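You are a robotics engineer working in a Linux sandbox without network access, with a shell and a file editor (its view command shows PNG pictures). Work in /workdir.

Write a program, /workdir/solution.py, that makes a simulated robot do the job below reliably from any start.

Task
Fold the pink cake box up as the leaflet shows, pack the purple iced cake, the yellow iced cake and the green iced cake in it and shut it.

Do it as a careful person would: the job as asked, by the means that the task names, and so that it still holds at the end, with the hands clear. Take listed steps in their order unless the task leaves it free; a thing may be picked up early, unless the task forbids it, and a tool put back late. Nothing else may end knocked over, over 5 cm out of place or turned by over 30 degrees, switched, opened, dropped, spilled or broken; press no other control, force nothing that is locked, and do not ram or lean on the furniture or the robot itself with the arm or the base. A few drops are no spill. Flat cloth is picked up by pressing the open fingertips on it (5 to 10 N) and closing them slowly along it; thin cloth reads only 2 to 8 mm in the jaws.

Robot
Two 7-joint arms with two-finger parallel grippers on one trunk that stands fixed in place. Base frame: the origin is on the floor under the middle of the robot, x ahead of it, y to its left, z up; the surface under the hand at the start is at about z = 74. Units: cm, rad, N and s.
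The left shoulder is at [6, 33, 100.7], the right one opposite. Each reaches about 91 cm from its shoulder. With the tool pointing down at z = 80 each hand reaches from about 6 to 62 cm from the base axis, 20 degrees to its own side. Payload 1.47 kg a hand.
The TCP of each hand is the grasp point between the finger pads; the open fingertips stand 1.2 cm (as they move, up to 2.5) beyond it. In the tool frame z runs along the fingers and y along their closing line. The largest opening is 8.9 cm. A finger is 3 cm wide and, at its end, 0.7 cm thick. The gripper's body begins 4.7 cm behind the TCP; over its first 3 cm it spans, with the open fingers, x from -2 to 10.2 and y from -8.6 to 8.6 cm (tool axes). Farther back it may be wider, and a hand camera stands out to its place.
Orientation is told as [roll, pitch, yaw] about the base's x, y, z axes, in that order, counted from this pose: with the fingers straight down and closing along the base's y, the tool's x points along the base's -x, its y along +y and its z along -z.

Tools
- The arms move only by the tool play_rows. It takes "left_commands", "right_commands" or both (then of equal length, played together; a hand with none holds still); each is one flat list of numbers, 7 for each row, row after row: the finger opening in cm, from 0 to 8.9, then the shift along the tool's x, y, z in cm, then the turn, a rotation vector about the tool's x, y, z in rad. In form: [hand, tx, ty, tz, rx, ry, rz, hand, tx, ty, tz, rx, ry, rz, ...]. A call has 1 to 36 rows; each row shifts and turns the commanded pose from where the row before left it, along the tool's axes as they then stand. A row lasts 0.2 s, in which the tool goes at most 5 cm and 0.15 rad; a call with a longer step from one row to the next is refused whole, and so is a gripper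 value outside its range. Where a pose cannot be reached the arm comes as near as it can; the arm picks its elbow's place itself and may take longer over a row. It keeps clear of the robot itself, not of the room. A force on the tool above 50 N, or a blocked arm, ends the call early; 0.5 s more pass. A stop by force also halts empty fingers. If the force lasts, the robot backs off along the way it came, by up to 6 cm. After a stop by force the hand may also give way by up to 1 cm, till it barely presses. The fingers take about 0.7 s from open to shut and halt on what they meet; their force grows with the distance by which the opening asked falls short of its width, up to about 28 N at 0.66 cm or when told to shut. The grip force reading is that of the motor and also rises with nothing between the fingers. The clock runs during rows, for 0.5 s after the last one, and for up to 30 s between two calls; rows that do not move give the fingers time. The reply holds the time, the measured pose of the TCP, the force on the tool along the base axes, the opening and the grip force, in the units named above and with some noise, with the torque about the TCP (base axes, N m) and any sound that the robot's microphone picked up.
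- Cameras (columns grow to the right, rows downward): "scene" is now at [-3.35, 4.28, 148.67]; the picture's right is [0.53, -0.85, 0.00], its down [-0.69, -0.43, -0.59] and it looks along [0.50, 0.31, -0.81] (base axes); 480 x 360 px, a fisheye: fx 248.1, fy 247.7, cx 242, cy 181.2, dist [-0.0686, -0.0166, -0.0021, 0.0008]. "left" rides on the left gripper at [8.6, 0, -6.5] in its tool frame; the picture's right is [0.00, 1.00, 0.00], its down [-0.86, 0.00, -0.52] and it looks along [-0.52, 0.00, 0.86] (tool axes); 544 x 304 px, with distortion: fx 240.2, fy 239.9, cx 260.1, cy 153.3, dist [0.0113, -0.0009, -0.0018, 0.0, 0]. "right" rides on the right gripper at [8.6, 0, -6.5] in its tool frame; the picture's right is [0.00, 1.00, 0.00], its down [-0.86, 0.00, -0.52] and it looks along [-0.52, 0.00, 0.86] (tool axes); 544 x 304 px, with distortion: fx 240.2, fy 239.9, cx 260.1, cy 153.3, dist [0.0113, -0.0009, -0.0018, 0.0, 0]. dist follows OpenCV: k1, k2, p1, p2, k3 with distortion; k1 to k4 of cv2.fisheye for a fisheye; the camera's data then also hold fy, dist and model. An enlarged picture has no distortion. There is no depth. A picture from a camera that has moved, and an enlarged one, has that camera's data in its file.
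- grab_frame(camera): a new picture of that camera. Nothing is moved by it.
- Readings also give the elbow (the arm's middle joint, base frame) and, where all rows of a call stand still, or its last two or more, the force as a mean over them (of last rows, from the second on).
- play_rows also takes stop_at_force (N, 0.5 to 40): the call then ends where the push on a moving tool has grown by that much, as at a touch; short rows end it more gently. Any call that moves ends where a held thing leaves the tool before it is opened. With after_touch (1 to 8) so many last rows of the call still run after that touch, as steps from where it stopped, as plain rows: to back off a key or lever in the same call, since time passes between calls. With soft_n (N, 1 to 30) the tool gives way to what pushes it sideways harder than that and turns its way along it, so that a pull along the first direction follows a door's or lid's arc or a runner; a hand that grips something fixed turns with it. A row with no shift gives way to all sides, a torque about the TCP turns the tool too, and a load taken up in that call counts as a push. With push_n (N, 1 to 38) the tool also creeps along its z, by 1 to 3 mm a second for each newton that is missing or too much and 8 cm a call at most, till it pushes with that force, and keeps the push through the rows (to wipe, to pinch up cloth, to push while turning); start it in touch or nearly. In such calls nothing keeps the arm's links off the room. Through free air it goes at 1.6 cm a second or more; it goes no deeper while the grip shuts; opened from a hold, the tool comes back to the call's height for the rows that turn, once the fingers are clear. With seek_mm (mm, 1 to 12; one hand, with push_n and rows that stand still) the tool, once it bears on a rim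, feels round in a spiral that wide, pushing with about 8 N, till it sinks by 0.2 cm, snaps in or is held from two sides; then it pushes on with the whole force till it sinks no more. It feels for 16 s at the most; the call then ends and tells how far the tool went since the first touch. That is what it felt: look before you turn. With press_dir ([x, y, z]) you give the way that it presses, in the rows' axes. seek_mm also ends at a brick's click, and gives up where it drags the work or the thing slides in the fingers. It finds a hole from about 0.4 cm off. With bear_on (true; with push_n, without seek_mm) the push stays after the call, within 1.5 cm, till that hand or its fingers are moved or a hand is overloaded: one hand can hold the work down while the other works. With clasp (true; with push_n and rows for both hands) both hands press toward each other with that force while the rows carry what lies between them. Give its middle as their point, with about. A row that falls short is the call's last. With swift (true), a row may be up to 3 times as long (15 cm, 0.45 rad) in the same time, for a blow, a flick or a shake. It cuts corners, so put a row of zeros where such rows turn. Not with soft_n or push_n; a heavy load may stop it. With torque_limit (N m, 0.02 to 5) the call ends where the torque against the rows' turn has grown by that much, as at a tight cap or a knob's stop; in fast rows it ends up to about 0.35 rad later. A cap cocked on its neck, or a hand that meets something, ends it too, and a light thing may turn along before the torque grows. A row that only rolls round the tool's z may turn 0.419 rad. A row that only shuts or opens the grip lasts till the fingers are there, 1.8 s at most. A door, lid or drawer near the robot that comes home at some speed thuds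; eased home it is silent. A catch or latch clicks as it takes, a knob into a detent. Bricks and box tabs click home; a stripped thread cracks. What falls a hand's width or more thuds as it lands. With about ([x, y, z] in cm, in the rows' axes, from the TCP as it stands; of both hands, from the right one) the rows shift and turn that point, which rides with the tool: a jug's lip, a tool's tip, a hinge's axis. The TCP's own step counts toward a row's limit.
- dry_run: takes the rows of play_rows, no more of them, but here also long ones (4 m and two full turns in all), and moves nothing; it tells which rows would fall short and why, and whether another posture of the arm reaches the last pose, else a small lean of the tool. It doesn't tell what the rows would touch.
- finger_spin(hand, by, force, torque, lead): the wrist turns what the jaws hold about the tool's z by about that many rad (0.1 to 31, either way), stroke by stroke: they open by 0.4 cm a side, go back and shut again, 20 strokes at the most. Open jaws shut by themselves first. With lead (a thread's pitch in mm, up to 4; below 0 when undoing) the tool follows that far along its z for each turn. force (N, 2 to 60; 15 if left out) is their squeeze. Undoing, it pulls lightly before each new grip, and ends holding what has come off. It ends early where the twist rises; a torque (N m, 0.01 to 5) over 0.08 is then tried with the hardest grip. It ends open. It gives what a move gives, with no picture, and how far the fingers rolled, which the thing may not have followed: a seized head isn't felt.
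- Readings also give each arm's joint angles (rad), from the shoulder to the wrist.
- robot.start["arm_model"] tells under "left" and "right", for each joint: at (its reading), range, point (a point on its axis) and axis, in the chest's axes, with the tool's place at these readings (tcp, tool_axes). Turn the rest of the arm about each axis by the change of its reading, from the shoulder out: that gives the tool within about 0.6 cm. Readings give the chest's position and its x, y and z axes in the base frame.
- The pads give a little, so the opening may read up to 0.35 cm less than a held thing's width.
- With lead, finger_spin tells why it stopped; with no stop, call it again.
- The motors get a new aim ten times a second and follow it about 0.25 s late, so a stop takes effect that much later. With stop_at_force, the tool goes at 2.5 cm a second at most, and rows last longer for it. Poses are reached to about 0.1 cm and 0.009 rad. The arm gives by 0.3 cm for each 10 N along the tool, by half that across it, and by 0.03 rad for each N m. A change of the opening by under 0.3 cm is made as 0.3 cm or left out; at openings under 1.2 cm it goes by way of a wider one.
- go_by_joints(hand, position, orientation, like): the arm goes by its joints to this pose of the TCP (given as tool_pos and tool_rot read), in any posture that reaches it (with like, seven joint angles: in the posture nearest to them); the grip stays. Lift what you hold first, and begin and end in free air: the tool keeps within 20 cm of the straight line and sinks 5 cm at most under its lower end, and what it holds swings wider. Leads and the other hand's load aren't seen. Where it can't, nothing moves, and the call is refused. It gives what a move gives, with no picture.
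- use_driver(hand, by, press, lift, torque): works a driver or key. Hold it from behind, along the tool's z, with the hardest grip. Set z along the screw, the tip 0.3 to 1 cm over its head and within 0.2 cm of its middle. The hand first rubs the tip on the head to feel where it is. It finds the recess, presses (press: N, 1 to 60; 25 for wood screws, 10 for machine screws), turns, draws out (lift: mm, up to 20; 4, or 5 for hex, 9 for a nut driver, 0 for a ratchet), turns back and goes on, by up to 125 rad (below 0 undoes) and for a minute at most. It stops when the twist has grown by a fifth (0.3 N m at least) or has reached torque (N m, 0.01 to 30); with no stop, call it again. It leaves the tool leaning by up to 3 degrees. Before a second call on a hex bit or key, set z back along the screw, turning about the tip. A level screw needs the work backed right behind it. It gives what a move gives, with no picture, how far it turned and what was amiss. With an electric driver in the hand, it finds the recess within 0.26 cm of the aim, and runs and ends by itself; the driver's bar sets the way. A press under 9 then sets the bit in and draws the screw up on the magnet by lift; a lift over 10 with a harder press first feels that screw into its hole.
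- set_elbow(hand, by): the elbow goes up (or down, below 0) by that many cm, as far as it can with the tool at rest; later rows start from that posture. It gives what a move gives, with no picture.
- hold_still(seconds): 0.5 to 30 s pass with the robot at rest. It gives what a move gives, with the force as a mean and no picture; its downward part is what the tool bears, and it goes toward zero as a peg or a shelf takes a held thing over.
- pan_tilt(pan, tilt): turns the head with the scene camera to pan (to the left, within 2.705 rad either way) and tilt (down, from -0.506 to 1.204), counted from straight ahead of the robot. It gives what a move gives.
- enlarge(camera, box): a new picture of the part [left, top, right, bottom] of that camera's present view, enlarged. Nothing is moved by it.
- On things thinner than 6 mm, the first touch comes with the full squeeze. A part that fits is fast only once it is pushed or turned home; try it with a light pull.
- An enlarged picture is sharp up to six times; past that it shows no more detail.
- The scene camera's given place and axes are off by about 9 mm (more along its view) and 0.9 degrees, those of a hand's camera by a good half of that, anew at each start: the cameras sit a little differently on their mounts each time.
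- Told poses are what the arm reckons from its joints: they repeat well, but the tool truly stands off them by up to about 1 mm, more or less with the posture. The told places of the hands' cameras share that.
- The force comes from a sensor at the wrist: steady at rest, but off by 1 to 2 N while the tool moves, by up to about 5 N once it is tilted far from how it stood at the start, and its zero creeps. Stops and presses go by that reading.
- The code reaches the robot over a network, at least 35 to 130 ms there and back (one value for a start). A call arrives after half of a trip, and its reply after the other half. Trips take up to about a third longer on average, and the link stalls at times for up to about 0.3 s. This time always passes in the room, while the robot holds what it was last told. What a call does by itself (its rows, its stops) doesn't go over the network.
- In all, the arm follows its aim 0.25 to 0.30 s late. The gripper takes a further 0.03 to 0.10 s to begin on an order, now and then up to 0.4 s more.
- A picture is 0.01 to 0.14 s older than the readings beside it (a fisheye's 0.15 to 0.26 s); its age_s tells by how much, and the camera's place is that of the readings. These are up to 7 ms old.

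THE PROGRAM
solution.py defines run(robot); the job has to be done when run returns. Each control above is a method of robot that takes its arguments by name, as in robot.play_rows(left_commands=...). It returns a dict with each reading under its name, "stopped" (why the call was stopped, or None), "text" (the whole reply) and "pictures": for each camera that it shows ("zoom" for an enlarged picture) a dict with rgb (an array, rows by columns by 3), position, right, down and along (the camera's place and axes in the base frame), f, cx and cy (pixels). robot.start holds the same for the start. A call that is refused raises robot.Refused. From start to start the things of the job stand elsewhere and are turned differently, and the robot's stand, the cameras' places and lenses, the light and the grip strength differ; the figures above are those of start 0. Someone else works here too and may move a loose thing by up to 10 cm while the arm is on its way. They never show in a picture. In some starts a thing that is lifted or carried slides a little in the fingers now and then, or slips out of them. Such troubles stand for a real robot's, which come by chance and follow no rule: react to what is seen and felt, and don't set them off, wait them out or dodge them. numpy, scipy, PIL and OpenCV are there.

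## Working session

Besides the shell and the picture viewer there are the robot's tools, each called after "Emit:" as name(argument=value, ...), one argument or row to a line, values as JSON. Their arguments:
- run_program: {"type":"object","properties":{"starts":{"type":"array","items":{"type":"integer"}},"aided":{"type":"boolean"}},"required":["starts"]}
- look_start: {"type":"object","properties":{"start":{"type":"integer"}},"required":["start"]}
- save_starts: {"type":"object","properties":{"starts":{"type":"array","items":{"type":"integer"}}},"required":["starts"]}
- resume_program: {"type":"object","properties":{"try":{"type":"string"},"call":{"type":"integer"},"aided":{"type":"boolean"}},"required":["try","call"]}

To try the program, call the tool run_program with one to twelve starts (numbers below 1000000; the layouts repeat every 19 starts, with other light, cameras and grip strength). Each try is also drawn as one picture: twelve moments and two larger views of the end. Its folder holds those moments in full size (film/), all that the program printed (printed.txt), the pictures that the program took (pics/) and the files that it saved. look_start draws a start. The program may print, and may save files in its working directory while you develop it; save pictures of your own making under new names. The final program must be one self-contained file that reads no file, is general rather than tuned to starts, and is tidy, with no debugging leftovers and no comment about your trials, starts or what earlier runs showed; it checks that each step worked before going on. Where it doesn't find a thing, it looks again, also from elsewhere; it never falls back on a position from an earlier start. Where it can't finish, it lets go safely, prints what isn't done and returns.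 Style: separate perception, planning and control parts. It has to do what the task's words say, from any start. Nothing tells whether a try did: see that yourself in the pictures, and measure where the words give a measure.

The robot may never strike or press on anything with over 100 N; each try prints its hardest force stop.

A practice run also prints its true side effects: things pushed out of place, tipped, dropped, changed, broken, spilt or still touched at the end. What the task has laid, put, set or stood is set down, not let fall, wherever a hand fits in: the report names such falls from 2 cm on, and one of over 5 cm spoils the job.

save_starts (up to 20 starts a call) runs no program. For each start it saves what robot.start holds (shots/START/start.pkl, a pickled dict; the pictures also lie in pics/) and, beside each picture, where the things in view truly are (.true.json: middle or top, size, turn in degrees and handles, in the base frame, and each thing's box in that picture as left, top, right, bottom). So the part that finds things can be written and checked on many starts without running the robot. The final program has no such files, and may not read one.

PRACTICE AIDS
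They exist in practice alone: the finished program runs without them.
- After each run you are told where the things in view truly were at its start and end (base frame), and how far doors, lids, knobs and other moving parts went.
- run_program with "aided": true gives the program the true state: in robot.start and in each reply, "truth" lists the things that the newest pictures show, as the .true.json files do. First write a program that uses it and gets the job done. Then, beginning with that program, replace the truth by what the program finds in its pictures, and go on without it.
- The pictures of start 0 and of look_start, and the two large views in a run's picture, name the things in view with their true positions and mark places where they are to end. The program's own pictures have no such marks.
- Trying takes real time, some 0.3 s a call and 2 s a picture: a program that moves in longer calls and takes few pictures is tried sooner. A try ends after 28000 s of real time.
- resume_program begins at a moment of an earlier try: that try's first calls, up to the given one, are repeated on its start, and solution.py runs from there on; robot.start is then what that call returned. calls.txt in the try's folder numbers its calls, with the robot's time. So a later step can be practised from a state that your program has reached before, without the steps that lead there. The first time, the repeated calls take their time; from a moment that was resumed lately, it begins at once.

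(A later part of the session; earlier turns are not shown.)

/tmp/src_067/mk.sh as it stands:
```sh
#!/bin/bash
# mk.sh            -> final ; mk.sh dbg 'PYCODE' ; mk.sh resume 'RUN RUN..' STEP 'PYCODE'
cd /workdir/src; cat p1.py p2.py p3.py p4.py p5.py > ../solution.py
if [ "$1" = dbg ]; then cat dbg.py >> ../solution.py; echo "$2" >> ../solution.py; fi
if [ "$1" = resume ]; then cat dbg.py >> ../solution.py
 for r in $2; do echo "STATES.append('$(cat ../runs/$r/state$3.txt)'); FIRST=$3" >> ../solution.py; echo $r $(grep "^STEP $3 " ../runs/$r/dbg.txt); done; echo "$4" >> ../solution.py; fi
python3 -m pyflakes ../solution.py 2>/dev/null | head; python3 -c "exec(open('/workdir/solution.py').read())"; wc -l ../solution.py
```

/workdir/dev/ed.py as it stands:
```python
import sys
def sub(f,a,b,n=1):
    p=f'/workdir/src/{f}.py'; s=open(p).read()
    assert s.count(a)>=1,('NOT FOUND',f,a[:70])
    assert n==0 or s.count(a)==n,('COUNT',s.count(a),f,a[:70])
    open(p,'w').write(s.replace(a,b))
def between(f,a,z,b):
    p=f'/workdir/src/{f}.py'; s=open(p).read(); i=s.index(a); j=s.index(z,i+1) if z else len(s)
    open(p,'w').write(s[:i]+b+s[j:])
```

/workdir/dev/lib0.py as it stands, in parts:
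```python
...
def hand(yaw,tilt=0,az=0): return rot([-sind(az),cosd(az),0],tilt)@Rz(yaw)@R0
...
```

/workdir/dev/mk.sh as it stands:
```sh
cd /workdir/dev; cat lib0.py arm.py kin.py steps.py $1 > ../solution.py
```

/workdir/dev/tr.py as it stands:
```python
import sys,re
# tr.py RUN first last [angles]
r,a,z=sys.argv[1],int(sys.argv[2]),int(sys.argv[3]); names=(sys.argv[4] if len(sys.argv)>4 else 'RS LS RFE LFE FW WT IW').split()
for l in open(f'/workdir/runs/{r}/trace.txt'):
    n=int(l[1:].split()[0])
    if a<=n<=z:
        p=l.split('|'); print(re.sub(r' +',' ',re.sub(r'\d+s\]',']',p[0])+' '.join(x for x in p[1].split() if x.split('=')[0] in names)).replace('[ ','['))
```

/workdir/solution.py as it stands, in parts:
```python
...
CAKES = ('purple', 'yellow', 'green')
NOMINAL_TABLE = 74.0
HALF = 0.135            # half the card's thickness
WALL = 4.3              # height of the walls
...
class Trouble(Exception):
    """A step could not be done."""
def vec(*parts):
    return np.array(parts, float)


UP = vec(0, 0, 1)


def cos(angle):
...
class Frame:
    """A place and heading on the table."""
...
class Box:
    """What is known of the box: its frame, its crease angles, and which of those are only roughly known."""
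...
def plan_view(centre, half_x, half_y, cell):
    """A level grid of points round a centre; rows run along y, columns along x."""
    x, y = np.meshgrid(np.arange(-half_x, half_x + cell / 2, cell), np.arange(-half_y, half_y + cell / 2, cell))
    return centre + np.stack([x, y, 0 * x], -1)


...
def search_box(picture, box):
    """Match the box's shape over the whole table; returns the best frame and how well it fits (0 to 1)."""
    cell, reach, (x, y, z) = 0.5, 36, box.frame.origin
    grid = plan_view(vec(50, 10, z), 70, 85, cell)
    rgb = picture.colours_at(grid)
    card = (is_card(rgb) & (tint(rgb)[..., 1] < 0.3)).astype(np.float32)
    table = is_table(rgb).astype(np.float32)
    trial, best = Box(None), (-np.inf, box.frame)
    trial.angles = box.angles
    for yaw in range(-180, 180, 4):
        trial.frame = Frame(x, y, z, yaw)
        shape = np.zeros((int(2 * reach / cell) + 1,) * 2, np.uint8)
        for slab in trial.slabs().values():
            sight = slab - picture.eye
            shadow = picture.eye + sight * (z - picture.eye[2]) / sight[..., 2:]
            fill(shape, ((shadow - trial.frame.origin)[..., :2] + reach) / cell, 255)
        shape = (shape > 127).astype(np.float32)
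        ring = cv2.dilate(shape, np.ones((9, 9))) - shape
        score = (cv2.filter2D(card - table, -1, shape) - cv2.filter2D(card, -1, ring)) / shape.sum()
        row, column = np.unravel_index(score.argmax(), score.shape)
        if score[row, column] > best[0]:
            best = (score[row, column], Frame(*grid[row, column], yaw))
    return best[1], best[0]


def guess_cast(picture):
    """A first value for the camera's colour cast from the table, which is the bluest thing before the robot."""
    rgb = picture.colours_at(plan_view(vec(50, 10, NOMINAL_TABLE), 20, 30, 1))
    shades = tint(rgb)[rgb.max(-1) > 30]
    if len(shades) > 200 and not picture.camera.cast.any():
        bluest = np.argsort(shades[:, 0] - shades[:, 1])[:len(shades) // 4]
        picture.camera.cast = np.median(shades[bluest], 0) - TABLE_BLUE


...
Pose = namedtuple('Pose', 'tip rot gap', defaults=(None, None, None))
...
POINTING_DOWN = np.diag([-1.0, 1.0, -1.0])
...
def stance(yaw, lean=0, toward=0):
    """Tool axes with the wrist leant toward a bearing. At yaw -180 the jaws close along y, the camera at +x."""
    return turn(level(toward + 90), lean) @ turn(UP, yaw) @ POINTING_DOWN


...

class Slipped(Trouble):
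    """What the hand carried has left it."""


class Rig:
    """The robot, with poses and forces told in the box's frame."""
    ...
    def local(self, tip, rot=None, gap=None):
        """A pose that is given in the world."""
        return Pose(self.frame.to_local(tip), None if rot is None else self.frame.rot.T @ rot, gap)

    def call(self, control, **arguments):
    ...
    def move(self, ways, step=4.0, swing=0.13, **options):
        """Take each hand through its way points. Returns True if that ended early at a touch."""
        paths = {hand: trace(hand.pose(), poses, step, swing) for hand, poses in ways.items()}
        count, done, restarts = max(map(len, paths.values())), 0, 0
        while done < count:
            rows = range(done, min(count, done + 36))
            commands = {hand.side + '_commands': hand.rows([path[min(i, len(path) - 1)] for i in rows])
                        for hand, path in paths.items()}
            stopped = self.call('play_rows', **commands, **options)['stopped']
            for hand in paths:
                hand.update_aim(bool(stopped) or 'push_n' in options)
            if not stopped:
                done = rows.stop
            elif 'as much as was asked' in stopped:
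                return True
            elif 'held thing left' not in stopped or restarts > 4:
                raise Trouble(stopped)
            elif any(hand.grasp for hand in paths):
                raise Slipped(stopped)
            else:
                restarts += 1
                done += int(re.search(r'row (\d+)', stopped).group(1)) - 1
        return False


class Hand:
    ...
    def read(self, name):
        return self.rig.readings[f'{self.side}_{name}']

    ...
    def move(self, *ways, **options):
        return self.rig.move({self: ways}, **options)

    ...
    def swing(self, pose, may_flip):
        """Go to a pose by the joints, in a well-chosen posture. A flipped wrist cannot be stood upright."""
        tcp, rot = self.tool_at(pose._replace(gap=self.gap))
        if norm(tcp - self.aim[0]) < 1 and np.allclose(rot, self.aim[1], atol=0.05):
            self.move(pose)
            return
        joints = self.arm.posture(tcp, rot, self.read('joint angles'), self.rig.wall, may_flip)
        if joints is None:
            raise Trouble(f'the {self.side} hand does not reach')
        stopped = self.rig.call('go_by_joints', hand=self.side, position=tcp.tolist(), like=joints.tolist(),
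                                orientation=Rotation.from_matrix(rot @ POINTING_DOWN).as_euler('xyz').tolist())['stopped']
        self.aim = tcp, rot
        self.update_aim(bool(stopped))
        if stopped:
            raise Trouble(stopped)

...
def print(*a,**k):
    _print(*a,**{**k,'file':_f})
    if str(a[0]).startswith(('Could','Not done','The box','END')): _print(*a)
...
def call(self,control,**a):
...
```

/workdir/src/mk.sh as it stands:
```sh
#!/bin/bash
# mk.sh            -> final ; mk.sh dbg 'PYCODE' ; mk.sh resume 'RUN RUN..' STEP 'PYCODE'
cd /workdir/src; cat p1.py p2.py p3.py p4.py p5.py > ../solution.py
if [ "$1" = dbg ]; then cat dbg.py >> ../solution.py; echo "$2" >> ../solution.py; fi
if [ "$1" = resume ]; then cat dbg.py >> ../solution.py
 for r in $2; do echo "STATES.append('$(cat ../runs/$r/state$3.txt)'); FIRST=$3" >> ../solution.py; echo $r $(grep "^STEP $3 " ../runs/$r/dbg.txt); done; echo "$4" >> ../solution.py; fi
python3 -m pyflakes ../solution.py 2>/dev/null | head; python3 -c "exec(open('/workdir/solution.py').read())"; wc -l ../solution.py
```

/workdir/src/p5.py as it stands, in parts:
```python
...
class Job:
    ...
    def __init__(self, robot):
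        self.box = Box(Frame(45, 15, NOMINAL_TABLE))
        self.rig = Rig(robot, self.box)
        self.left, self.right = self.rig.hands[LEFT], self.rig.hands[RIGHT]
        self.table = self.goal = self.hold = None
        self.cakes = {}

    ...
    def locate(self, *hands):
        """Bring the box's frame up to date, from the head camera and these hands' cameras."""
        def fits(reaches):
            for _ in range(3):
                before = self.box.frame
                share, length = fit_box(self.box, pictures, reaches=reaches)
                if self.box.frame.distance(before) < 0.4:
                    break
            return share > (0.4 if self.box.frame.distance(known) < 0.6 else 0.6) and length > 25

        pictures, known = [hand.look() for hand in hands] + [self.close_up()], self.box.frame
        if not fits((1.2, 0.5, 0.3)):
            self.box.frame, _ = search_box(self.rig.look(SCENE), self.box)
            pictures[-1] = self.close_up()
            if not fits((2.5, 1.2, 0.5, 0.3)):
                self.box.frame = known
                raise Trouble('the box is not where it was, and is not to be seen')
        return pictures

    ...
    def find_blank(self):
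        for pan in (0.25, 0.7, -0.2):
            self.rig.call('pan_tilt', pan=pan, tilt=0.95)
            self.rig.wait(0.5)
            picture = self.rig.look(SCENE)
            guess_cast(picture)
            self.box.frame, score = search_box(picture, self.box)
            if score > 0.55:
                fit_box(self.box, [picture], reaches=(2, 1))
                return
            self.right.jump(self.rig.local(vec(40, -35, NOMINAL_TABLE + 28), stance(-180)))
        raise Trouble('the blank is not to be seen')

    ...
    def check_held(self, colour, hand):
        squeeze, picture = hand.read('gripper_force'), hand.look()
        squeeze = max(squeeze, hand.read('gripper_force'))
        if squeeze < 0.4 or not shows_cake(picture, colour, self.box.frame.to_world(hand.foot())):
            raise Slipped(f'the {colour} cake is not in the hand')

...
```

Emit:
resume_program(
  try="runs/068_start59",
  call=348,
  aided=true,
)

```text
start 59: the program ran to its end; ended at 625 s after 18 calls; force stops 0; side effects: cake box is still touched; picture: runs/074_start59/film.png
truly, at the start (base frame, cm): pink cake box middle [42.5, 16.7, 74.1], turned -82.0 degrees; purple iced cake middle [38.0, 40.0, 75.2], turned -63.0 degrees; pink cake box inside top [42.6, 16.7, 74.3], turned -82.0 degrees; yellow iced cake middle [56.6, 38.7, 75.2], turned -8.0 degrees; green iced cake middle [40.4, -4.1, 75.2], turned 41.0 degrees; pink cake box right side middle [43.9, 6.0, 74.1], turned to 0.0 degrees (shut 90.0, open 0.0); pink cake box right back ear middle [52.6, 7.2, 74.1], turned to 0.0 degrees (shut 90.0, open 0.0); pink cake box right front ear middle [34.9, 4.8, 74.1], turned to -0.0 degrees (shut 90.0, open 0.0); pink cake box back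 wall middle [51.2, 17.9, 74.1], turned to -0.0 degrees (shut 90.0, open 0.0); pink cake box right lid wing middle [61.0, 9.3, 74.1], turned to 0.0 degrees (shut 90.0, open 0.0); pink cake box front wall middle [33.7, 15.6, 74.1], turned to -0.0 degrees (shut 90.0, open 0.0); pink cake box wall top middle [31.2, 15.2, 74.1], turned to -0.0 degrees (shut 90.0, open 0.0); pink cake box lid middle [59.4, 19.0, 74.1], turned to -0.0 degrees (shut 90.0, open 0.0); pink cake box left front ear middle [32.1, 26.2, 74.1], turned to -0.0 degrees (shut 90.0, open 0.0); pink cake box inner wall middle [28.8, 14.9, 74.1], turned to -0.0 degrees (shut 90.0, open 0.0); pink cake box left side middle [41.0, 27.4, 74.1], turned to 0.0 degrees (shut 90.0, open 0.0)
truly, at the end (base frame, cm): pink cake box middle [47.2, 2.4, 74.1], turned -2.0 degrees; purple iced cake middle [38.0, 40.0, 75.2], turned -63.0 degrees; pink cake box inside top [47.2, 2.6, 74.3], turned -2.0 degrees; yellow iced cake middle [56.6, 38.7, 75.2], turned -8.0 degrees; green iced cake middle [38.0, -19.7, 75.2], turned 41.0 degrees; pink cake box back wall middle [47.5, 11.2, 74.1], turned to 0.2 degrees (shut 90.0, open 0.0); pink cake box right back ear middle [53.8, 8.7, 76.5], turned to 85.5 degrees (shut 90.0, open 0.0); pink cake box left back ear middle [41.1, 9.2, 76.4], turned to 83.9 degrees (shut 90.0, open 0.0); pink cake box right side middle [56.0, 2.1, 76.3], turned to 85.7 degrees (shut 90.0, open 0.0); pink cake box inner wall middle [46.8, -9.4, 78.9], turned to 1.4 degrees (shut 90.0, open 0.0); pink cake box left side middle [38.5, 2.7, 76.3], turned to 87.8 degrees (shut 90.0, open 0.0); pink cake box wall top middle [46.9, -7.9, 77.1], turned to 11.6 degrees (shut 90.0, open 0.0); pink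 cake box right front ear middle [53.1, -4.2, 76.5], turned to 86.8 degrees (shut 90.0, open 0.0); pink cake box left front ear middle [41.0, -3.8, 76.4], turned to 87.3 degrees (shut 90.0, open 0.0); pink cake box front wall middle [46.9, -5.9, 75.5], turned to 37.7 degrees (shut 90.0, open 0.0); pink cake box lid middle [47.8, 19.5, 74.2], turned to -0.1 degrees (shut 90.0, open 0.0)
truly, parts that move: pink cake box right side turns from 90 (shut) to 0 (open) degrees: 0 at the start, 0 to 85.7 on the way, 85.7 at the end; pink cake box right back ear turns from 90 (shut) to 0 (open) degrees: 0 at the start, 0 to 85.5 on the way, 85.5 at the end; pink cake box right front ear turns from 90 (shut) to 0 (open) degrees: -0 at the start, -0 to 87.9 on the way, 86.8 at the end; pink cake box back wall turns from 90 (shut) to 0 (open) degrees: -0 at the start, -0 to 0.2 on the way, 0.2 at the end; pink cake box right lid wing turns from 90 (shut) to 0 (open) degrees: 0 at the start, 0 to 0 on the way, 0 at the end; pink cake box front wall turns from 90 (shut) to 0 (open) degrees: -0 at the start, -0 to 77.5 on the way, 37.7 at the end; pink cake box wall top turns from 90 (shut) to 0 (open) degrees: -0 at the start, -0.1 to 21.9 on the way, 11.6 at the end; pink cake box lid turns from 90 (shut) to 0 (open) degrees: -0 at the start, -0.1 to -0 on the way, -0.1 at the end
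The box is folded, packed and shut.
END [366 625s] real 39
```

Emit:
resume_program(
  try="runs/068_start73",
  call=367,
  aided=true,
)

```text
start 73: the program ran to its end; ended at 631 s after 18 calls; force stops 0; side effects: cake box is still touched; picture: runs/075_start73/film.png
truly, at the start (base frame, cm): pink cake box middle [40.8, 30.7, 74.1], turned -111.0 degrees; purple iced cake middle [30.6, 54.7, 75.2], turned 54.0 degrees; pink cake box inside top [41.0, 30.7, 74.3], turned -111.0 degrees; yellow iced cake middle [53.1, 48.9, 75.2], turned 127.0 degrees; green iced cake middle [38.4, 11.5, 75.2], turned 13.0 degrees; pink cake box right back ear middle [45.1, 17.5, 74.1], turned to 0.0 degrees (shut 90.0, open 0.0); pink cake box right lid wing middle [53.5, 15.3, 74.1], turned to 0.0 degrees (shut 90.0, open 0.0); pink cake box right side middle [36.9, 20.6, 74.1], turned to 0.0 degrees (shut 90.0, open 0.0); pink cake box back wall middle [49.0, 27.5, 74.1], turned to -0.0 degrees (shut 90.0, open 0.0); pink cake box lid middle [56.8, 24.5, 74.1], turned to -0.0 degrees (shut 90.0, open 0.0); pink cake box left front ear middle [36.3, 44.0, 74.1], turned to -0.0 degrees (shut 90.0, open 0.0); pink cake box lid flap middle [64.1, 21.7, 74.1], turned to 0.0 degrees (shut 90.0, open 0.0); pink cake box right front ear middle [28.5, 23.9, 74.1], turned to -0.0 degrees (shut 90.0, open 0.0); pink cake box left side middle [44.7, 40.8, 74.1], turned to 0.0 degrees (shut 90.0, open 0.0); napkin middle [53.0, -19.4, 75.9], its own corners [[51.6, -22.1, 74.0], [42.5, -17.7, 74.1], [51.8, -10.9, 74.6], [65.9, -26.5, 74.1]], 24% lying open; pink cake box inner wall middle [28.0, 35.7, 74.1], turned to 0.0 degrees (shut 90.0, open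 0.0)
truly, at the end (base frame, cm): pink cake box middle [44.0, 16.9, 74.1], turned -2.0 degrees; purple iced cake middle [30.6, 54.7, 75.2], turned 54.0 degrees; pink cake box inside top [44.0, 17.1, 74.3], turned -2.0 degrees; green iced cake middle [35.1, -5.3, 75.2], turned 12.0 degrees; pink cake box back wall middle [44.3, 25.8, 74.1], turned to 0.2 degrees (shut 90.0, open 0.0); pink cake box right back ear middle [50.6, 23.2, 76.4], turned to 86.5 degrees (shut 90.0, open 0.0); pink cake box left back ear middle [37.9, 23.7, 76.4], turned to 84.5 degrees (shut 90.0, open 0.0); pink cake box right side middle [52.8, 16.6, 76.3], turned to 86.8 degrees (shut 90.0, open 0.0); pink cake box left side middle [35.2, 17.3, 76.3], turned to 86.6 degrees (shut 90.0, open 0.0); pink cake box inner wall middle [43.5, 5.1, 79.0], turned to 1.4 degrees (shut 90.0, open 0.0); pink cake box wall top middle [43.6, 6.9, 77.3], turned to 1.4 degrees (shut 90.0, open 0.0); pink cake box right front ear middle [49.8, 10.3, 76.4], turned to 88.0 degrees (shut 90.0, open 0.0); pink cake box left front ear middle [37.7, 10.7, 76.5], turned to 86.7 degrees (shut 90.0, open 0.0); pink cake box front wall middle [43.7, 8.7, 75.6], turned to 42.5 degrees (shut 90.0, open 0.0); pink cake box lid middle [44.7, 34.0, 74.2], turned to -0.1 degrees (shut 90.0, open 0.0); pink cake box right lid wing middle [54.5, 33.9, 74.2], turned to 0.1 degrees (shut 90.0, open 0.0)
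truly, parts that move: pink cake box right back ear turns from 90 (shut) to 0 (open) degrees: 0 at the start, 0 to 86.5 on the way, 86.5 at the end; pink cake box right lid wing turns from 90 (shut) to 0 (open) degrees: 0 at the start, 0 to 0.1 on the way, 0.1 at the end; pink cake box right side turns from 90 (shut) to 0 (open) degrees: 0 at the start, 0 to 86.8 on the way, 86.8 at the end; pink cake box back wall turns from 90 (shut) to 0 (open) degrees: -0 at the start, -0 to 0.2 on the way, 0.2 at the end; pink cake box lid turns from 90 (shut) to 0 (open) degrees: -0 at the start, -0.1 to -0 on the way, -0.1 at the end; pink cake box left front ear turns from 90 (shut) to 0 (open) degrees: -0 at the start, -0 to 89 on the way, 86.7 at the end; pink cake box lid flap turns from 90 (shut) to 0 (open) degrees: 0 at the start, 0 to 0 on the way, 0 at the end; pink cake box right front ear turns from 90 (shut) to 0 (open) degrees: -0 at the start, -0 to 89.1 on the way, 88 at the end
The box is folded, packed and shut.
END [385 631s] real 38
```

```bash
cd /workdir && python3 dev/tr.py 074_start59 355 392 'FW WT IW' | cut -c1-120 | head -12; python3 dev/tr.py 075_start73 374 392 'FW WT IW' | cut -c1-120 | head -12; grep -h "crease\|heard\|Could" runs/07[45]*/dbg.txt
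```

```text
[355 ] r 7 [0. -15.06 0.38] d [0. -0.04 0.72] g 2.99 0.1 F [-0.4 0.09 0.6 ] 
[356 ] r 5 [0.06 -14.04 0.4 ] d [0.06 -0.32 0.06] g 3.13 2.6 F [-0.49 -5.92 3.5 ] 
[357 ] r 1 [0.06 -14.04 0.4 ] d [0.06 -0.34 0.06] g 3.13 2.7 F [-0.48 -6.12 3.5 ] 
[358 ] r 4 [0.02 -14.01 0.86] d [0.02 -0.46 -0.15] g 3.13 3.0 F [1.13 -6.46 0.3 ] FW=2 WT=1 IW=1
[359 ] r 4 [0.02 -13.75 2.16] d [0.02 -0.47 -0.16] g 3.13 4.1 F [-0.64 -7.43 1.1 ] FW=6 WT=6 IW=5
[360 ] r 4 [0.04 -13.21 3.59] d [0.04 -0.42 -0.11] g 3.13 4.6 F [-0.62 -7.73 2. ] FW=11 WT=11 IW=10
[361 ] r 13 [0.01 -14.89 0.5 ] d [0.01 -0. 0.02] g 2.99 0.0 F [-0.31 0.39 0.7 ] FW=1 WT=1 IW=1
[362 ] r 33 [-0.01 -4.88 8.63] d [-0.01 0.02 -0.01] g 3.04 0.5 F [0.56 -1.58 1.1 ] FW=78 WT=22 IW=7
[363 ] r 16 [0.01 -11.93 12.16] d [0.01 0.01 -0.1 ] g 2.99 0.1 F [-0.31 0.39 0.6 ] FW=38 WT=12 IW=1
[374 ] r 7 [0.09 -14.99 0.34] d [0.09 0.03 0.68] g 2.99 0.0 F [0.3 0.01 0.5 ] 
[375 ] r 5 [-0.02 -14.12 0.33] d [-0.02 -0.4 0.04] g 3.13 3.4 F [-2.39 -7.31 5.5 ] 
[376 ] r 1 [-0.02 -14.11 0.33] d [-0.02 -0.39 0.04] g 3.13 3.9 F [-2.29 -7.21 5.4 ] 
[377 ] r 4 [-0.02 -14.1 0.62] d [-0.02 -0.47 -0.34] g 3.13 3.8 F [-0.47 -7.53 0.4 ] FW=1 WT=1 IW=1
[378 ] r 4 [-0.01 -13.91 2.03] d [-0.01 -0.51 -0.26] g 3.13 3.6 F [-0.2 -6.92 0.7 ] FW=6 WT=5 IW=5
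[379 ] r 4 [-0.01 -13.33 3.47] d [-0.01 -0.46 -0.19] g 3.13 3.6 F [-0.08 -7.51 1.6 ] FW=11 WT=11 IW=10
[380 ] r 14 [-0.05 -14.98 0.42] d [-0.05 -0.02 -0.02] g 2.99 0.0 F [0.2 0.11 0.6 ] FW=1 WT=1 IW=1
[381 ] r 33 [-0.02 -4.99 8.65] d [-0.02 -0.02 0.01] g 3.04 0.1 F [0.97 -1.56 0.2 ] FW=86 WT=7 IW=6
[382 ] r 16 [0.01 -12.04 12.24] d [0.01 -0.03 -0.02] g 2.99 0.1 F [0.41 -0.18 0.3 ] FW=42 WT=1 IW=1
    crease front wall 45.0 true 37.7
    crease front wall 44.5 true 42.5
```

```bash
cd /workdir && grep -n "NOMINAL_TABLE\|Slipped" src/p*.py | cut -c1-150; cat > /tmp/e7.py <<'EOF'
exec(open('/workdir/dev/ed.py').read())
sub('p1',"NOMINAL_TABLE = 74.0\n","")
sub('p1',"UP = vec(0, 0, 1)\n","UP = vec(0, 0, 1)\nAHEAD = vec(50, 10, 74)     # the middle of the area that is searched; the table's true height is felt\n")
sub('p2',"plan_view(vec(50, 10, NOMINAL_TABLE), 20, 30, 1)","plan_view(AHEAD, 20, 30, 1)")
sub('p2',"plan_view(vec(50, 10, z), 70, 85, cell)","plan_view(vec(*AHEAD[:2], z), 70, 85, cell)")
sub('p5',"Box(Frame(45, 15, NOMINAL_TABLE))","Box(Frame(*AHEAD))")
sub('p5',"self.rig.local(vec(40, -35, NOMINAL_TABLE + 28), stance(-180))","self.rig.local(AHEAD + (-10, -45, 28), stance(-180))")
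sub('p4','''class Slipped(Trouble):
    """What the hand carried has left it."""


''','')
sub('p4',"""            elif 'held thing left' not in stopped or restarts > 4:
                raise Trouble(stopped)
            elif any(hand.grasp for hand in paths):
                raise Slipped(stopped)
            else:
""","""            elif 'held thing left' not in stopped or restarts > 4 or any(hand.grasp for hand in paths):
                raise Trouble(stopped)
            else:       # no cake was carried: the fingers have only come off the card
""")
s=open('/workdir/src/p5.py').read().replace('raise Slipped(','raise Trouble('); open('/workdir/src/p5.py','w').write(s)
EOF
python3 /tmp/e7.py; src/mk.sh; awk 'length>120{print FILENAME":"FNR": "length}' solution.py; grep -n "print(\|open(\|truth" solution.py; cat -s solution.py | wc -l; grep -n -B3 "^# ====" solution.py | grep -c '^[0-9]*-$'
```

```text
src/p1.py:23:NOMINAL_TABLE = 74.0
src/p2.py:128:    rgb = picture.colours_at(plan_view(vec(50, 10, NOMINAL_TABLE), 20, 30, 1))
src/p4.py:7:class Slipped(Trouble):
src/p4.py:74:                raise Slipped(stopped)
src/p5.py:11:        self.box = Box(Frame(45, 15, NOMINAL_TABLE))
src/p5.py:173:            self.right.jump(self.rig.local(vec(40, -35, NOMINAL_TABLE + 28), stance(-180)))
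src/p5.py:297:            raise Slipped(f'the {colour} cake is not in the hand')
src/p5.py:308:            raise Slipped(f'the {colour} cake is not where it was put')
1743 ../solution.py
solution.py:1024: 121
solution.py:1082: 122
solution.py:1677: 123
1183:        print('Not done: ' + ', '.join(step[0] for step in steps) if steps else 'The box is folded, packed and shut.')
1191:                print(f'Could not {title}: {trouble}')
1664
9
```

```bash
cd /workdir && sed -n '1024p;1082p;1677p' solution.py; python3 - <<'EOF'
import re
s=open('/workdir/solution.py').read()
for m in re.finditer(r'\n{4,}',s): print('blank run at line',s[:m.start()].count('\n')+1,len(m.group()))
import ast,collections
t=ast.parse(s); names=collections.Counter(re.findall(r'[A-Za-z_]\w*',s))
for n in ast.walk(t):
    if isinstance(n,(ast.FunctionDef,ast.ClassDef)) and names[n.name]<2: print('unused',n.name)
for n in t.body:
    if isinstance(n,ast.Assign):
        for x in ast.walk(n.targets[0]):
            if isinstance(x,ast.Name) and names[x.id]<2: print('unused',x.id)
EOF
```

```text
        return vec(*self.read('tool_pos')), Rotation.from_euler('xyz', self.read('tool_rot')).as_matrix() @ POINTING_DOWN
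                                orientation=Rotation.from_matrix(rot @ POINTING_DOWN).as_euler('xyz').tolist())['stopped']
        left.move(*pushes[:6:-1], Pose(vec(0, 22, 13), stance(-180, 30, 90)), Pose(vec(0, 26, 20), stance(-180)), step=1.2)
```

```bash
cd /workdir && cat > /tmp/e8.py <<'EOF'
exec(open('/workdir/dev/ed.py').read())
sub('p4',"""        return vec(*self.read('tool_pos')), Rotation.from_euler('xyz', self.read('tool_rot')).as_matrix() @ POINTING_DOWN
""","""        rot = Rotation.from_euler('xyz', self.read('tool_rot')).as_matrix()
        return vec(*self.read('tool_pos')), rot @ POINTING_DOWN
""")
sub('p4',"""        stopped = self.rig.call('go_by_joints', hand=self.side, position=tcp.tolist(), like=joints.tolist(),
                                orientation=Rotation.from_matrix(rot @ POINTING_DOWN).as_euler('xyz').tolist())['stopped']
""","""        orientation = Rotation.from_matrix(rot @ POINTING_DOWN).as_euler('xyz')
        stopped = self.rig.call('go_by_joints', hand=self.side, position=tcp.tolist(),
                                orientation=orientation.tolist(), like=joints.tolist())['stopped']
""")
sub('p5',"""        left.move(*pushes[:6:-1], Pose(vec(0, 22, 13), stance(-180, 30, 90)), Pose(vec(0, 26, 20), stance(-180)), step=1.2)
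""","""        left.move(*pushes[:6:-1], Pose(vec(0, 22, 13), stance(-180, 30, 90)), Pose(vec(0, 26, 20), stance(-180)),
                  step=1.2)
""")
EOF
python3 /tmp/e8.py; src/mk.sh; awk 'length>120' solution.py | wc -l; grep -c "DEBUG" solution.py; cp src/p*.py dev/keep/; cp solution.py dev/keep/final1.py; md5sum solution.py
python3 -c "print([s%19 for s in range(1000,1012)])"
```

```text
1746 ../solution.py
0
0
7b9fa915b42c40ee196c5bab602a6924  solution.py
[12, 13, 14, 15, 16, 17, 18, 0, 1, 2, 3, 4]
```

Emit:
run_program(
  starts=[1000,1001,1002,1003,1004,1005,1006,1007,1008,1009],
)

```text
start 1000: the program ran to its end; ended at 1161 s after 681 calls; force stops 0; side effects: none; picture: runs/076_start1000/film.png
truly, at the start (base frame, cm): pink cake box middle [42.9, 19.6, 74.1], turned -128.0 degrees; purple iced cake middle [32.0, 46.2, 75.2], turned 37.0 degrees; pink cake box inside top [43.0, 19.5, 74.3], turned -128.0 degrees; yellow iced cake middle [50.1, 37.5, 75.2], turned -14.0 degrees; green iced cake middle [33.0, -1.6, 75.2], turned 155.0 degrees; pink cake box back wall middle [49.8, 14.1, 74.1], turned to -0.0 degrees (shut 90.0, open 0.0); pink cake box lid middle [56.3, 8.9, 74.1], turned to -0.0 degrees (shut 90.0, open 0.0); pink cake box right lid wing middle [50.4, 1.1, 74.1], turned to 0.0 degrees (shut 90.0, open 0.0); pink cake box right back ear middle [43.0, 5.7, 74.1], turned to 0.0 degrees (shut 90.0, open 0.0); pink cake box lid flap middle [62.4, 4.0, 74.1], turned to 0.0 degrees (shut 90.0, open 0.0); pink cake box right side middle [36.1, 11.1, 74.1], turned to 0.0 degrees (shut 90.0, open 0.0); pink cake box left lid wing middle [62.6, 16.4, 74.1], turned to 0.0 degrees (shut 90.0, open 0.0); pink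 cake box left back ear middle [56.4, 22.6, 74.1], turned to 0.0 degrees (shut 90.0, open 0.0); pink cake box left front ear middle [42.5, 33.6, 74.1], turned to -0.0 degrees (shut 90.0, open 0.0); pink cake box inner wall middle [32.1, 28.1, 74.1], turned to 0.0 degrees (shut 90.0, open 0.0); pink cake box wall top middle [34.0, 26.6, 74.1], turned to -0.0 degrees (shut 90.0, open 0.0)
truly, at the end (base frame, cm): pink cake box middle [41.4, 8.2, 74.1], turned -3.0 degrees; purple iced cake middle [36.6, 9.0, 75.5], turned 87.0 degrees; pink cake box inside top [41.5, 8.4, 74.3], turned -3.0 degrees; yellow iced cake middle [41.5, 8.8, 75.5], turned -93.0 degrees; green iced cake middle [46.4, 8.6, 75.5], turned 86.0 degrees; napkin middle [48.1, -29.4, 75.9], its own corners [[46.6, -32.1, 74.0], [37.6, -27.7, 74.1], [46.8, -20.9, 74.6], [60.9, -36.5, 74.1]], 24% lying open; pink cake box wall top middle [41.1, 1.9, 78.5], turned to 81.5 degrees (shut 90.0, open 0.0); pink cake box front wall middle [41.1, 1.6, 76.3], turned to 89.4 degrees (shut 90.0, open 0.0); pink cake box inner wall middle [41.1, 2.3, 76.4], turned to 97.4 degrees (shut 90.0, open 0.0); pink cake box left front ear middle [35.2, 2.2, 76.3], turned to 89.6 degrees (shut 90.0, open 0.0); pink cake box lid flap middle [41.2, 2.7, 76.7], turned to 86.3 degrees (shut 90.0, open 0.0); pink cake box right front ear middle [47.0, 1.6, 76.3], turned to 89.6 degrees (shut 90.0, open 0.0); pink cake box back wall middle [41.8, 15.0, 76.3], turned to 87.1 degrees (shut 90.0, open 0.0); pink cake box left back ear middle [35.6, 14.9, 76.3], turned to 89.4 degrees (shut 90.0, open 0.0); pink cake box right back ear middle [47.9, 14.3, 76.3], turned to 89.4 degrees (shut 90.0, open 0.0); pink cake box lid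 middle [41.5, 9.0, 78.4], turned to 93.1 degrees (shut 90.0, open 0.0)
truly, parts that move: pink cake box back wall turns from 90 (shut) to 0 (open) degrees: -0 at the start, -0.3 to 90.6 on the way, 87.1 at the end; pink cake box lid turns from 90 (shut) to 0 (open) degrees: -0 at the start, -0.2 to 93.1 on the way, 93.1 at the end; pink cake box right lid wing turns from 90 (shut) to 0 (open) degrees: 0 at the start, 0 to 158.6 on the way, 94.2 at the end; pink cake box right back ear turns from 90 (shut) to 0 (open) degrees: 0 at the start, -70.5 to 143.9 on the way, 89.4 at the end; pink cake box lid flap turns from 90 (shut) to 0 (open) degrees: 0 at the start, 0 to 123.5 on the way, 86.3 at the end; pink cake box right side turns from 90 (shut) to 0 (open) degrees: 0 at the start, -0.1 to 158.2 on the way, 90.6 at the end; pink cake box left lid wing turns from 90 (shut) to 0 (open) degrees: 0 at the start, 0 to 154.6 on the way, 91.6 at the end; pink cake box left back ear turns from 90 (shut) to 0 (open) degrees: 0 at the start, -71.4 to 144 on the way, 89.4 at the end
The box is folded, packed and shut.

start 1001: the program ran to its end; ended at 1110 s after 637 calls; force stops 0; side effects: none; picture: runs/076_start1001/film.png
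truly, at the start (base frame, cm): pink cake box middle [41.3, 20.3, 74.1], turned -64.0 degrees; purple iced cake middle [33.2, 47.2, 75.2], turned -1.0 degrees; pink cake box inside top [41.5, 20.3, 74.3], turned -64.0 degrees; yellow iced cake middle [45.8, 44.2, 75.2], turned -77.0 degrees; green iced cake middle [39.3, -2.4, 75.2], turned 12.0 degrees; pink cake box right side middle [46.1, 10.6, 74.1], turned to 0.0 degrees (shut 90.0, open 0.0); pink cake box right front ear middle [38.0, 6.6, 74.1], turned to -0.0 degrees (shut 90.0, open 0.0); pink cake box right back ear middle [54.0, 14.5, 74.1], turned to 0.0 degrees (shut 90.0, open 0.0); pink cake box front wall middle [33.4, 16.3, 74.1], turned to -0.0 degrees (shut 90.0, open 0.0); pink cake box wall top middle [31.2, 15.2, 74.1], turned to -0.0 degrees (shut 90.0, open 0.0); pink cake box back wall middle [49.2, 24.2, 74.1], turned to -0.0 degrees (shut 90.0, open 0.0); pink cake box inner wall middle [29.0, 14.2, 74.1], turned to 0.0 degrees (shut 90.0, open 0.0); pink cake box right lid wing middle [61.2, 19.2, 74.1], turned to 0.0 degrees (shut 90.0, open 0.0); pink cake box left back ear middle [44.4, 33.8, 74.1], turned to 0.0 degrees (shut 90.0, open 0.0); pink cake box lid middle [56.7, 27.9, 74.1], turned to -0.0 degrees (shut 90.0, open 0.0); pink cake box left side middle [36.5, 30.0, 74.1], turned to 0.0 degrees (shut 90.0, open 0.0)
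truly, at the end (base frame, cm): pink cake box middle [43.6, 7.7, 74.1], turned -4.0 degrees; purple iced cake middle [38.7, 8.7, 75.5], turned 87.0 degrees; pink cake box inside top [43.6, 7.9, 74.3], turned -4.0 degrees; yellow iced cake middle [43.5, 8.3, 75.5], turned -92.0 degrees; green iced cake middle [48.8, 8.1, 75.5], turned 86.0 degrees; napkin middle [53.0, -29.4, 75.9], its own corners [[51.6, -32.1, 74.0], [42.5, -27.7, 74.1], [51.8, -20.9, 74.6], [65.9, -36.5, 74.1]], 24% lying open; pink cake box wall top middle [43.2, 1.4, 78.5], turned to 81.3 degrees (shut 90.0, open 0.0); pink cake box front wall middle [43.2, 1.1, 76.3], turned to 89.4 degrees (shut 90.0, open 0.0); pink cake box inner wall middle [43.2, 1.8, 76.4], turned to 97.6 degrees (shut 90.0, open 0.0); pink cake box lid flap middle [43.2, 2.2, 76.6], turned to 86.1 degrees (shut 90.0, open 0.0); pink cake box left front ear middle [37.3, 1.8, 76.3], turned to 89.6 degrees (shut 90.0, open 0.0); pink cake box back wall middle [44.0, 14.5, 76.3], turned to 87.1 degrees (shut 90.0, open 0.0); pink cake box left back ear middle [37.8, 14.5, 76.3], turned to 89.4 degrees (shut 90.0, open 0.0); pink cake box right back ear middle [50.2, 13.7, 76.3], turned to 89.3 degrees (shut 90.0, open 0.0); pink cake box lid middle [43.6, 8.4, 78.4], turned to 93.4 degrees (shut 90.0, open 0.0); pink cake box left side middle [35.0, 8.3, 76.3], turned to 90.2 degrees (shut 90.0, open 0.0)
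truly, parts that move: pink cake box right side turns from 90 (shut) to 0 (open) degrees: 0 at the start, -0.1 to 158.2 on the way, 90 at the end; pink cake box right front ear turns from 90 (shut) to 0 (open) degrees: -0 at the start, -70.7 to 147.9 on the way, 89.5 at the end; pink cake box right back ear turns from 90 (shut) to 0 (open) degrees: 0 at the start, -70.6 to 141.9 on the way, 89.3 at the end; pink cake box front wall turns from 90 (shut) to 0 (open) degrees: -0 at the start, -0 to 90.9 on the way, 89.4 at the end; pink cake box wall top turns from 90 (shut) to 0 (open) degrees: -0 at the start, -0.1 to 99 on the way, 81.3 at the end; pink cake box back wall turns from 90 (shut) to 0 (open) degrees: -0 at the start, -0.3 to 90.6 on the way, 87.1 at the end; pink cake box inner wall turns from 90 (shut) to 0 (open) degrees: 0 at the start, 0 to 109 on the way, 97.6 at the end; pink cake box right lid wing turns from 90 (shut) to 0 (open) degrees: 0 at the start, 0 to 159.1 on the way, 94.5 at the end
The box is folded, packed and shut.

start 1002: the program ran to its end; ended at 1159 s after 686 calls; force stops 0; side effects: none; picture: runs/076_start1002/film.png
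truly, at the start (base frame, cm): pink cake box middle [37.5, 25.9, 74.1], turned -86.0 degrees; purple iced cake middle [40.3, 52.4, 75.2], turned 107.0 degrees; pink cake box inside top [37.7, 26.0, 74.3], turned -86.0 degrees; yellow iced cake middle [51.7, 46.0, 75.2], turned 41.0 degrees; green iced cake middle [36.5, 5.6, 75.2], turned 130.0 degrees; pink cake box left back ear middle [45.4, 37.4, 74.1], turned to 0.0 degrees (shut 90.0, open 0.0); pink cake box left side middle [36.7, 36.7, 74.1], turned to 0.0 degrees (shut 90.0, open 0.0); pink cake box right back ear middle [47.1, 15.9, 74.1], turned to 0.0 degrees (shut 90.0, open 0.0); pink cake box left lid wing middle [54.1, 37.1, 74.1], turned to 0.0 degrees (shut 90.0, open 0.0); pink cake box right side middle [38.4, 15.2, 74.1], turned to 0.0 degrees (shut 90.0, open 0.0); pink cake box right lid wing middle [55.6, 17.5, 74.1], turned to 0.0 degrees (shut 90.0, open 0.0); pink cake box left front ear middle [27.7, 36.0, 74.1], turned to -0.0 degrees (shut 90.0, open 0.0); pink cake box back wall middle [46.3, 26.6, 74.1], turned to -0.0 degrees (shut 90.0, open 0.0); pink cake box right front ear middle [29.4, 14.5, 74.1], turned to -0.0 degrees (shut 90.0, open 0.0); pink cake box lid middle [54.6, 27.3, 74.1], turned to -0.0 degrees (shut 90.0, open 0.0); pink cake box lid flap middle [62.4, 27.9, 74.1], turned to 0.0 degrees (shut 90.0, open 0.0)
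truly, at the end (base frame, cm): pink cake box middle [47.3, 12.5, 74.1], turned -3.0 degrees; purple iced cake middle [42.6, 13.5, 75.5], turned 87.0 degrees; pink cake box inside top [47.3, 12.7, 74.3], turned -3.0 degrees; yellow iced cake middle [47.5, 13.2, 75.5], turned 86.0 degrees; green iced cake middle [52.2, 13.0, 75.5], turned 86.0 degrees; napkin middle [53.0, -24.4, 75.9], its own corners [[51.6, -27.1, 74.0], [42.5, -22.7, 74.1], [51.8, -15.9, 74.6], [65.9, -31.5, 74.1]], 24% lying open; pink cake box wall top middle [46.9, 6.2, 78.5], turned to 80.9 degrees (shut 90.0, open 0.0); pink cake box front wall middle [46.9, 5.8, 76.3], turned to 89.4 degrees (shut 90.0, open 0.0); pink cake box inner wall middle [47.0, 6.5, 76.4], turned to 98.0 degrees (shut 90.0, open 0.0); pink cake box left front ear middle [41.0, 6.5, 76.3], turned to 89.6 degrees (shut 90.0, open 0.0); pink cake box lid flap middle [47.0, 7.0, 76.7], turned to 86.4 degrees (shut 90.0, open 0.0); pink cake box right front ear middle [52.9, 5.9, 76.3], turned to 89.6 degrees (shut 90.0, open 0.0); pink cake box back wall middle [47.6, 19.3, 76.3], turned to 87.1 degrees (shut 90.0, open 0.0); pink cake box left back ear middle [41.4, 19.2, 76.3], turned to 89.4 degrees (shut 90.0, open 0.0); pink cake box right back ear middle [53.8, 18.5, 76.3], turned to 89.3 degrees (shut 90.0, open 0.0); pink cake box lid middle [47.3, 13.2, 78.4], turned to 93.0 degrees (shut 90.0, open 0.0)
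truly, parts that move: pink cake box left back ear turns from 90 (shut) to 0 (open) degrees: 0 at the start, -72.4 to 142.6 on the way, 89.4 at the end; pink cake box left side turns from 90 (shut) to 0 (open) degrees: 0 at the start, 0 to 158.7 on the way, 90.4 at the end; pink cake box right back ear turns from 90 (shut) to 0 (open) degrees: 0 at the start, -69.5 to 143 on the way, 89.3 at the end; pink cake box left lid wing turns from 90 (shut) to 0 (open) degrees: 0 at the start, 0 to 154.2 on the way, 91.4 at the end; pink cake box right side turns from 90 (shut) to 0 (open) degrees: 0 at the start, -0.2 to 157.9 on the way, 90 at the end; pink cake box right lid wing turns from 90 (shut) to 0 (open) degrees: 0 at the start, 0 to 162.9 on the way, 96.7 at the end; pink cake box left front ear turns from 90 (shut) to 0 (open) degrees: -0 at the start, -72.5 to 149 on the way, 89.6 at the end; pink cake box back wall turns from 90 (shut) to 0 (open) degrees: -0 at the start, -0.2 to 90.6 on the way, 87.1 at the end
Could not fold the flap: the edge slipped off the pad
The box is folded, packed and shut.

start 1003: the program ran to its end; ended at 1164 s after 719 calls; force stops 0; side effects: none; picture: runs/076_start1003/film.png
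truly, at the start (base frame, cm): pink cake box middle [55.6, 18.4, 74.1], turned -79.0 degrees; purple iced cake middle [52.5, 40.1, 75.2], turned -140.0 degrees; pink cake box inside top [55.8, 18.5, 74.3], turned -79.0 degrees; yellow iced cake middle [43.6, 43.1, 75.2], turned 116.0 degrees; green iced cake middle [69.0, -6.3, 75.2], turned -78.0 degrees; pink cake box right front ear middle [48.9, 6.1, 74.1], turned to -0.0 degrees (shut 90.0, open 0.0); pink cake box right side middle [57.7, 7.8, 74.1], turned to 0.0 degrees (shut 90.0, open 0.0); pink cake box inner wall middle [42.1, 15.7, 74.1], turned to 0.0 degrees (shut 90.0, open 0.0); pink cake box wall top middle [44.5, 16.2, 74.1], turned to -0.0 degrees (shut 90.0, open 0.0); pink cake box left front ear middle [44.6, 27.2, 74.1], turned to -0.0 degrees (shut 90.0, open 0.0); pink cake box front wall middle [46.9, 16.7, 74.1], turned to -0.0 degrees (shut 90.0, open 0.0); pink cake box left side middle [53.5, 29.0, 74.1], turned to 0.0 degrees (shut 90.0, open 0.0); pink cake box right back ear middle [66.3, 9.6, 74.1], turned to 0.0 degrees (shut 90.0, open 0.0); pink cake box left back ear middle [62.1, 30.7, 74.1], turned to 0.0 degrees (shut 90.0, open 0.0); pink cake box back wall middle [64.3, 20.2, 74.1], turned to -0.0 degrees (shut 90.0, open 0.0)
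truly, at the end (base frame, cm): pink cake box middle [50.1, 2.6, 74.1], turned -5.0 degrees; purple iced cake middle [45.0, 3.6, 75.5], turned -95.0 degrees; pink cake box inside top [50.1, 2.8, 74.3], turned -5.0 degrees; yellow iced cake middle [49.9, 3.1, 75.5], turned 88.0 degrees; pink cake box wall top middle [49.6, -3.7, 78.5], turned to 84.0 degrees (shut 90.0, open 0.0); napkin middle [63.0, -34.4, 75.9], its own corners [[61.6, -37.1, 74.0], [52.5, -32.7, 74.1], [61.8, -25.9, 74.6], [75.9, -41.5, 74.1]], 24% lying open; pink cake box front wall middle [49.5, -4.1, 76.3], turned to 89.3 degrees (shut 90.0, open 0.0); pink cake box inner wall middle [49.6, -3.4, 76.4], turned to 95.0 degrees (shut 90.0, open 0.0); pink cake box left front ear middle [43.7, -3.2, 76.3], turned to 89.6 degrees (shut 90.0, open 0.0); pink cake box lid flap middle [49.6, -2.9, 76.7], turned to 86.2 degrees (shut 90.0, open 0.0); pink cake box right front ear middle [55.4, -4.2, 76.3], turned to 89.6 degrees (shut 90.0, open 0.0); pink cake box left back ear middle [44.5, 9.4, 76.3], turned to 89.4 degrees (shut 90.0, open 0.0); pink cake box back wall middle [50.7, 9.3, 76.3], turned to 87.1 degrees (shut 90.0, open 0.0); pink cake box right back ear middle [56.8, 8.4, 76.3], turned to 89.4 degrees (shut 90.0, open 0.0); pink cake box lid middle [50.1, 3.3, 78.4], turned to 93.2 degrees (shut 90.0, open 0.0); pink cake box left side middle [41.5, 3.3, 76.3], turned to 90.9 degrees (shut 90.0, open 0.0)
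truly, parts that move: pink cake box right front ear turns from 90 (shut) to 0 (open) degrees: -0 at the start, -71.4 to 147 on the way, 89.6 at the end; pink cake box right side turns from 90 (shut) to 0 (open) degrees: 0 at the start, -0.1 to 158.4 on the way, 90.7 at the end; pink cake box inner wall turns from 90 (shut) to 0 (open) degrees: 0 at the start, 0 to 103.5 on the way, 95 at the end; pink cake box wall top turns from 90 (shut) to 0 (open) degrees: -0 at the start, -0.1 to 99.1 on the way, 84 at the end; pink cake box left front ear turns from 90 (shut) to 0 (open) degrees: -0 at the start, -72.6 to 150.6 on the way, 89.6 at the end; pink cake box front wall turns from 90 (shut) to 0 (open) degrees: -0 at the start, -0 to 91 on the way, 89.3 at the end; pink cake box left side turns from 90 (shut) to 0 (open) degrees: 0 at the start, 0 to 158.8 on the way, 90.9 at the end; pink cake box right back ear turns from 90 (shut) to 0 (open) degrees: 0 at the start, -71.3 to 144.9 on the way, 89.4 at the end
Could not pack the purple cake: stopped in row 5 (left hand): the held thing left the tool; the commanded pose is now the measured one
The box is folded, packed and shut.

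start 1004: the program ran to its end; ended at 843 s after 515 calls; force stops 0; side effects: none; picture: runs/076_start1004/film.png
truly, at the start (base frame, cm): pink cake box middle [40.8, 30.7, 74.1], turned -111.0 degrees; purple iced cake middle [30.6, 54.7, 75.2], turned 54.0 degrees; pink cake box inside top [41.0, 30.7, 74.3], turned -111.0 degrees; yellow iced cake middle [53.1, 48.9, 75.2], turned 127.0 degrees; green iced cake middle [38.4, 11.5, 75.2], turned 13.0 degrees; pink cake box right back ear middle [45.1, 17.5, 74.1], turned to 0.0 degrees (shut 90.0, open 0.0); pink cake box right lid wing middle [53.5, 15.3, 74.1], turned to 0.0 degrees (shut 90.0, open 0.0); pink cake box left side middle [44.7, 40.8, 74.1], turned to 0.0 degrees (shut 90.0, open 0.0); pink cake box left front ear middle [36.3, 44.0, 74.1], turned to -0.0 degrees (shut 90.0, open 0.0); pink cake box right side middle [36.9, 20.6, 74.1], turned to 0.0 degrees (shut 90.0, open 0.0); pink cake box left back ear middle [52.9, 37.6, 74.1], turned to 0.0 degrees (shut 90.0, open 0.0); pink cake box front wall middle [32.6, 33.9, 74.1], turned to -0.0 degrees (shut 90.0, open 0.0); pink cake box lid middle [56.8, 24.5, 74.1], turned to -0.0 degrees (shut 90.0, open 0.0); pink cake box wall top middle [30.3, 34.8, 74.1], turned to -0.0 degrees (shut 90.0, open 0.0); pink cake box back wall middle [49.0, 27.5, 74.1], turned to -0.0 degrees (shut 90.0, open 0.0); napkin middle [53.0, -19.4, 75.9], its own corners [[51.6, -22.1, 74.0], [42.5, -17.7, 74.1], [51.8, -10.9, 74.6], [65.9, -26.5, 74.1]], 24% lying open
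truly, at the end (base frame, cm): pink cake box middle [45.0, 18.5, 74.2], turned -3.0 degrees; purple iced cake middle [30.6, 54.7, 75.2], turned 54.0 degrees; pink cake box inside top [45.0, 18.6, 74.3], turned -3.0 degrees; yellow iced cake middle [48.0, 53.9, 75.2], turned 130.0 degrees; green iced cake middle [35.0, -5.4, 75.2], turned 13.0 degrees; pink cake box right back ear middle [51.5, 24.7, 76.2], turned to 83.5 degrees (shut 90.0, open 0.0); pink cake box back wall middle [45.5, 27.3, 74.2], turned to -0.0 degrees (shut 90.0, open 0.0); pink cake box lid middle [46.0, 35.6, 74.1], turned to 0.0 degrees (shut 90.0, open 0.0); pink cake box right lid wing middle [55.8, 35.3, 74.2], turned to 0.3 degrees (shut 90.0, open 0.0); pink cake box left back ear middle [39.2, 25.4, 76.2], turned to 84.1 degrees (shut 90.0, open 0.0); pink cake box right side middle [53.6, 18.0, 76.3], turned to 91.7 degrees (shut 90.0, open 0.0); pink cake box lid flap middle [46.4, 43.4, 74.2], turned to 0.1 degrees (shut 90.0, open 0.0); pink cake box left lid wing middle [36.2, 36.4, 74.2], turned to 0.2 degrees (shut 90.0, open 0.0); pink cake box left side middle [36.4, 18.9, 76.3], turned to 91.7 degrees (shut 90.0, open 0.0); pink cake box wall top middle [44.7, 12.1, 78.5], turned to 80.1 degrees (shut 90.0, open 0.0); pink cake box inner wall middle [44.7, 12.5, 76.5], turned to 98.8 degrees (shut 90.0, open 0.0)
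truly, parts that move: pink cake box right back ear turns from 90 (shut) to 0 (open) degrees: 0 at the start, -69.9 to 141.8 on the way, 83.5 at the end; pink cake box right lid wing turns from 90 (shut) to 0 (open) degrees: 0 at the start, 0 to 0.3 on the way, 0.3 at the end; pink cake box left side turns from 90 (shut) to 0 (open) degrees: 0 at the start, 0 to 157.9 on the way, 91.7 at the end; pink cake box left front ear turns from 90 (shut) to 0 (open) degrees: -0 at the start, -69.8 to 151.8 on the way, 89.6 at the end; pink cake box right side turns from 90 (shut) to 0 (open) degrees: 0 at the start, -0.3 to 158 on the way, 91.7 at the end; pink cake box left back ear turns from 90 (shut) to 0 (open) degrees: 0 at the start, -69.7 to 142.9 on the way, 84.1 at the end; pink cake box front wall turns from 90 (shut) to 0 (open) degrees: -0 at the start, -0 to 91 on the way, 89.4 at the end; pink cake box lid turns from 90 (shut) to 0 (open) degrees: -0 at the start, -0.2 to 0.1 on the way, 0 at the end
Could not fold the near wing: stopped in row 4 (right hand): the arm was blocked (hand on something outside); the commanded pose is now the measured one
Could not fold the near wing: stopped in row 5 (right hand): the arm was blocked (hand on something outside); the commanded pose is now the measured one
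Could not fold the near wing: stopped in row 4 (right hand): the arm was blocked (hand on something outside); the commanded pose is now the measured one
Could not fold the near wing: stopped in row 5 (right hand): the arm was blocked (hand on something outside); the commanded pose is now the measured one
Could not fold the near wing: stopped in row 4 (right hand): the arm was blocked (hand on something outside); the commanded pose is now the measured one
Could not fold the near wing: stopped in row 7 (right hand): the arm was blocked (hand on something outside); the commanded pose is now the measured one
Not done: fold the near wing, fold the far wing, fold the flap, raise the back wall, pack the purple cake, pack the yellow cake, pack the green cake, check the packing, shut the lid

start 1005: the program ran to its end; ended at 1054 s after 616 calls; force stops 0; side effects: none; picture: runs/076_start1005/film.png
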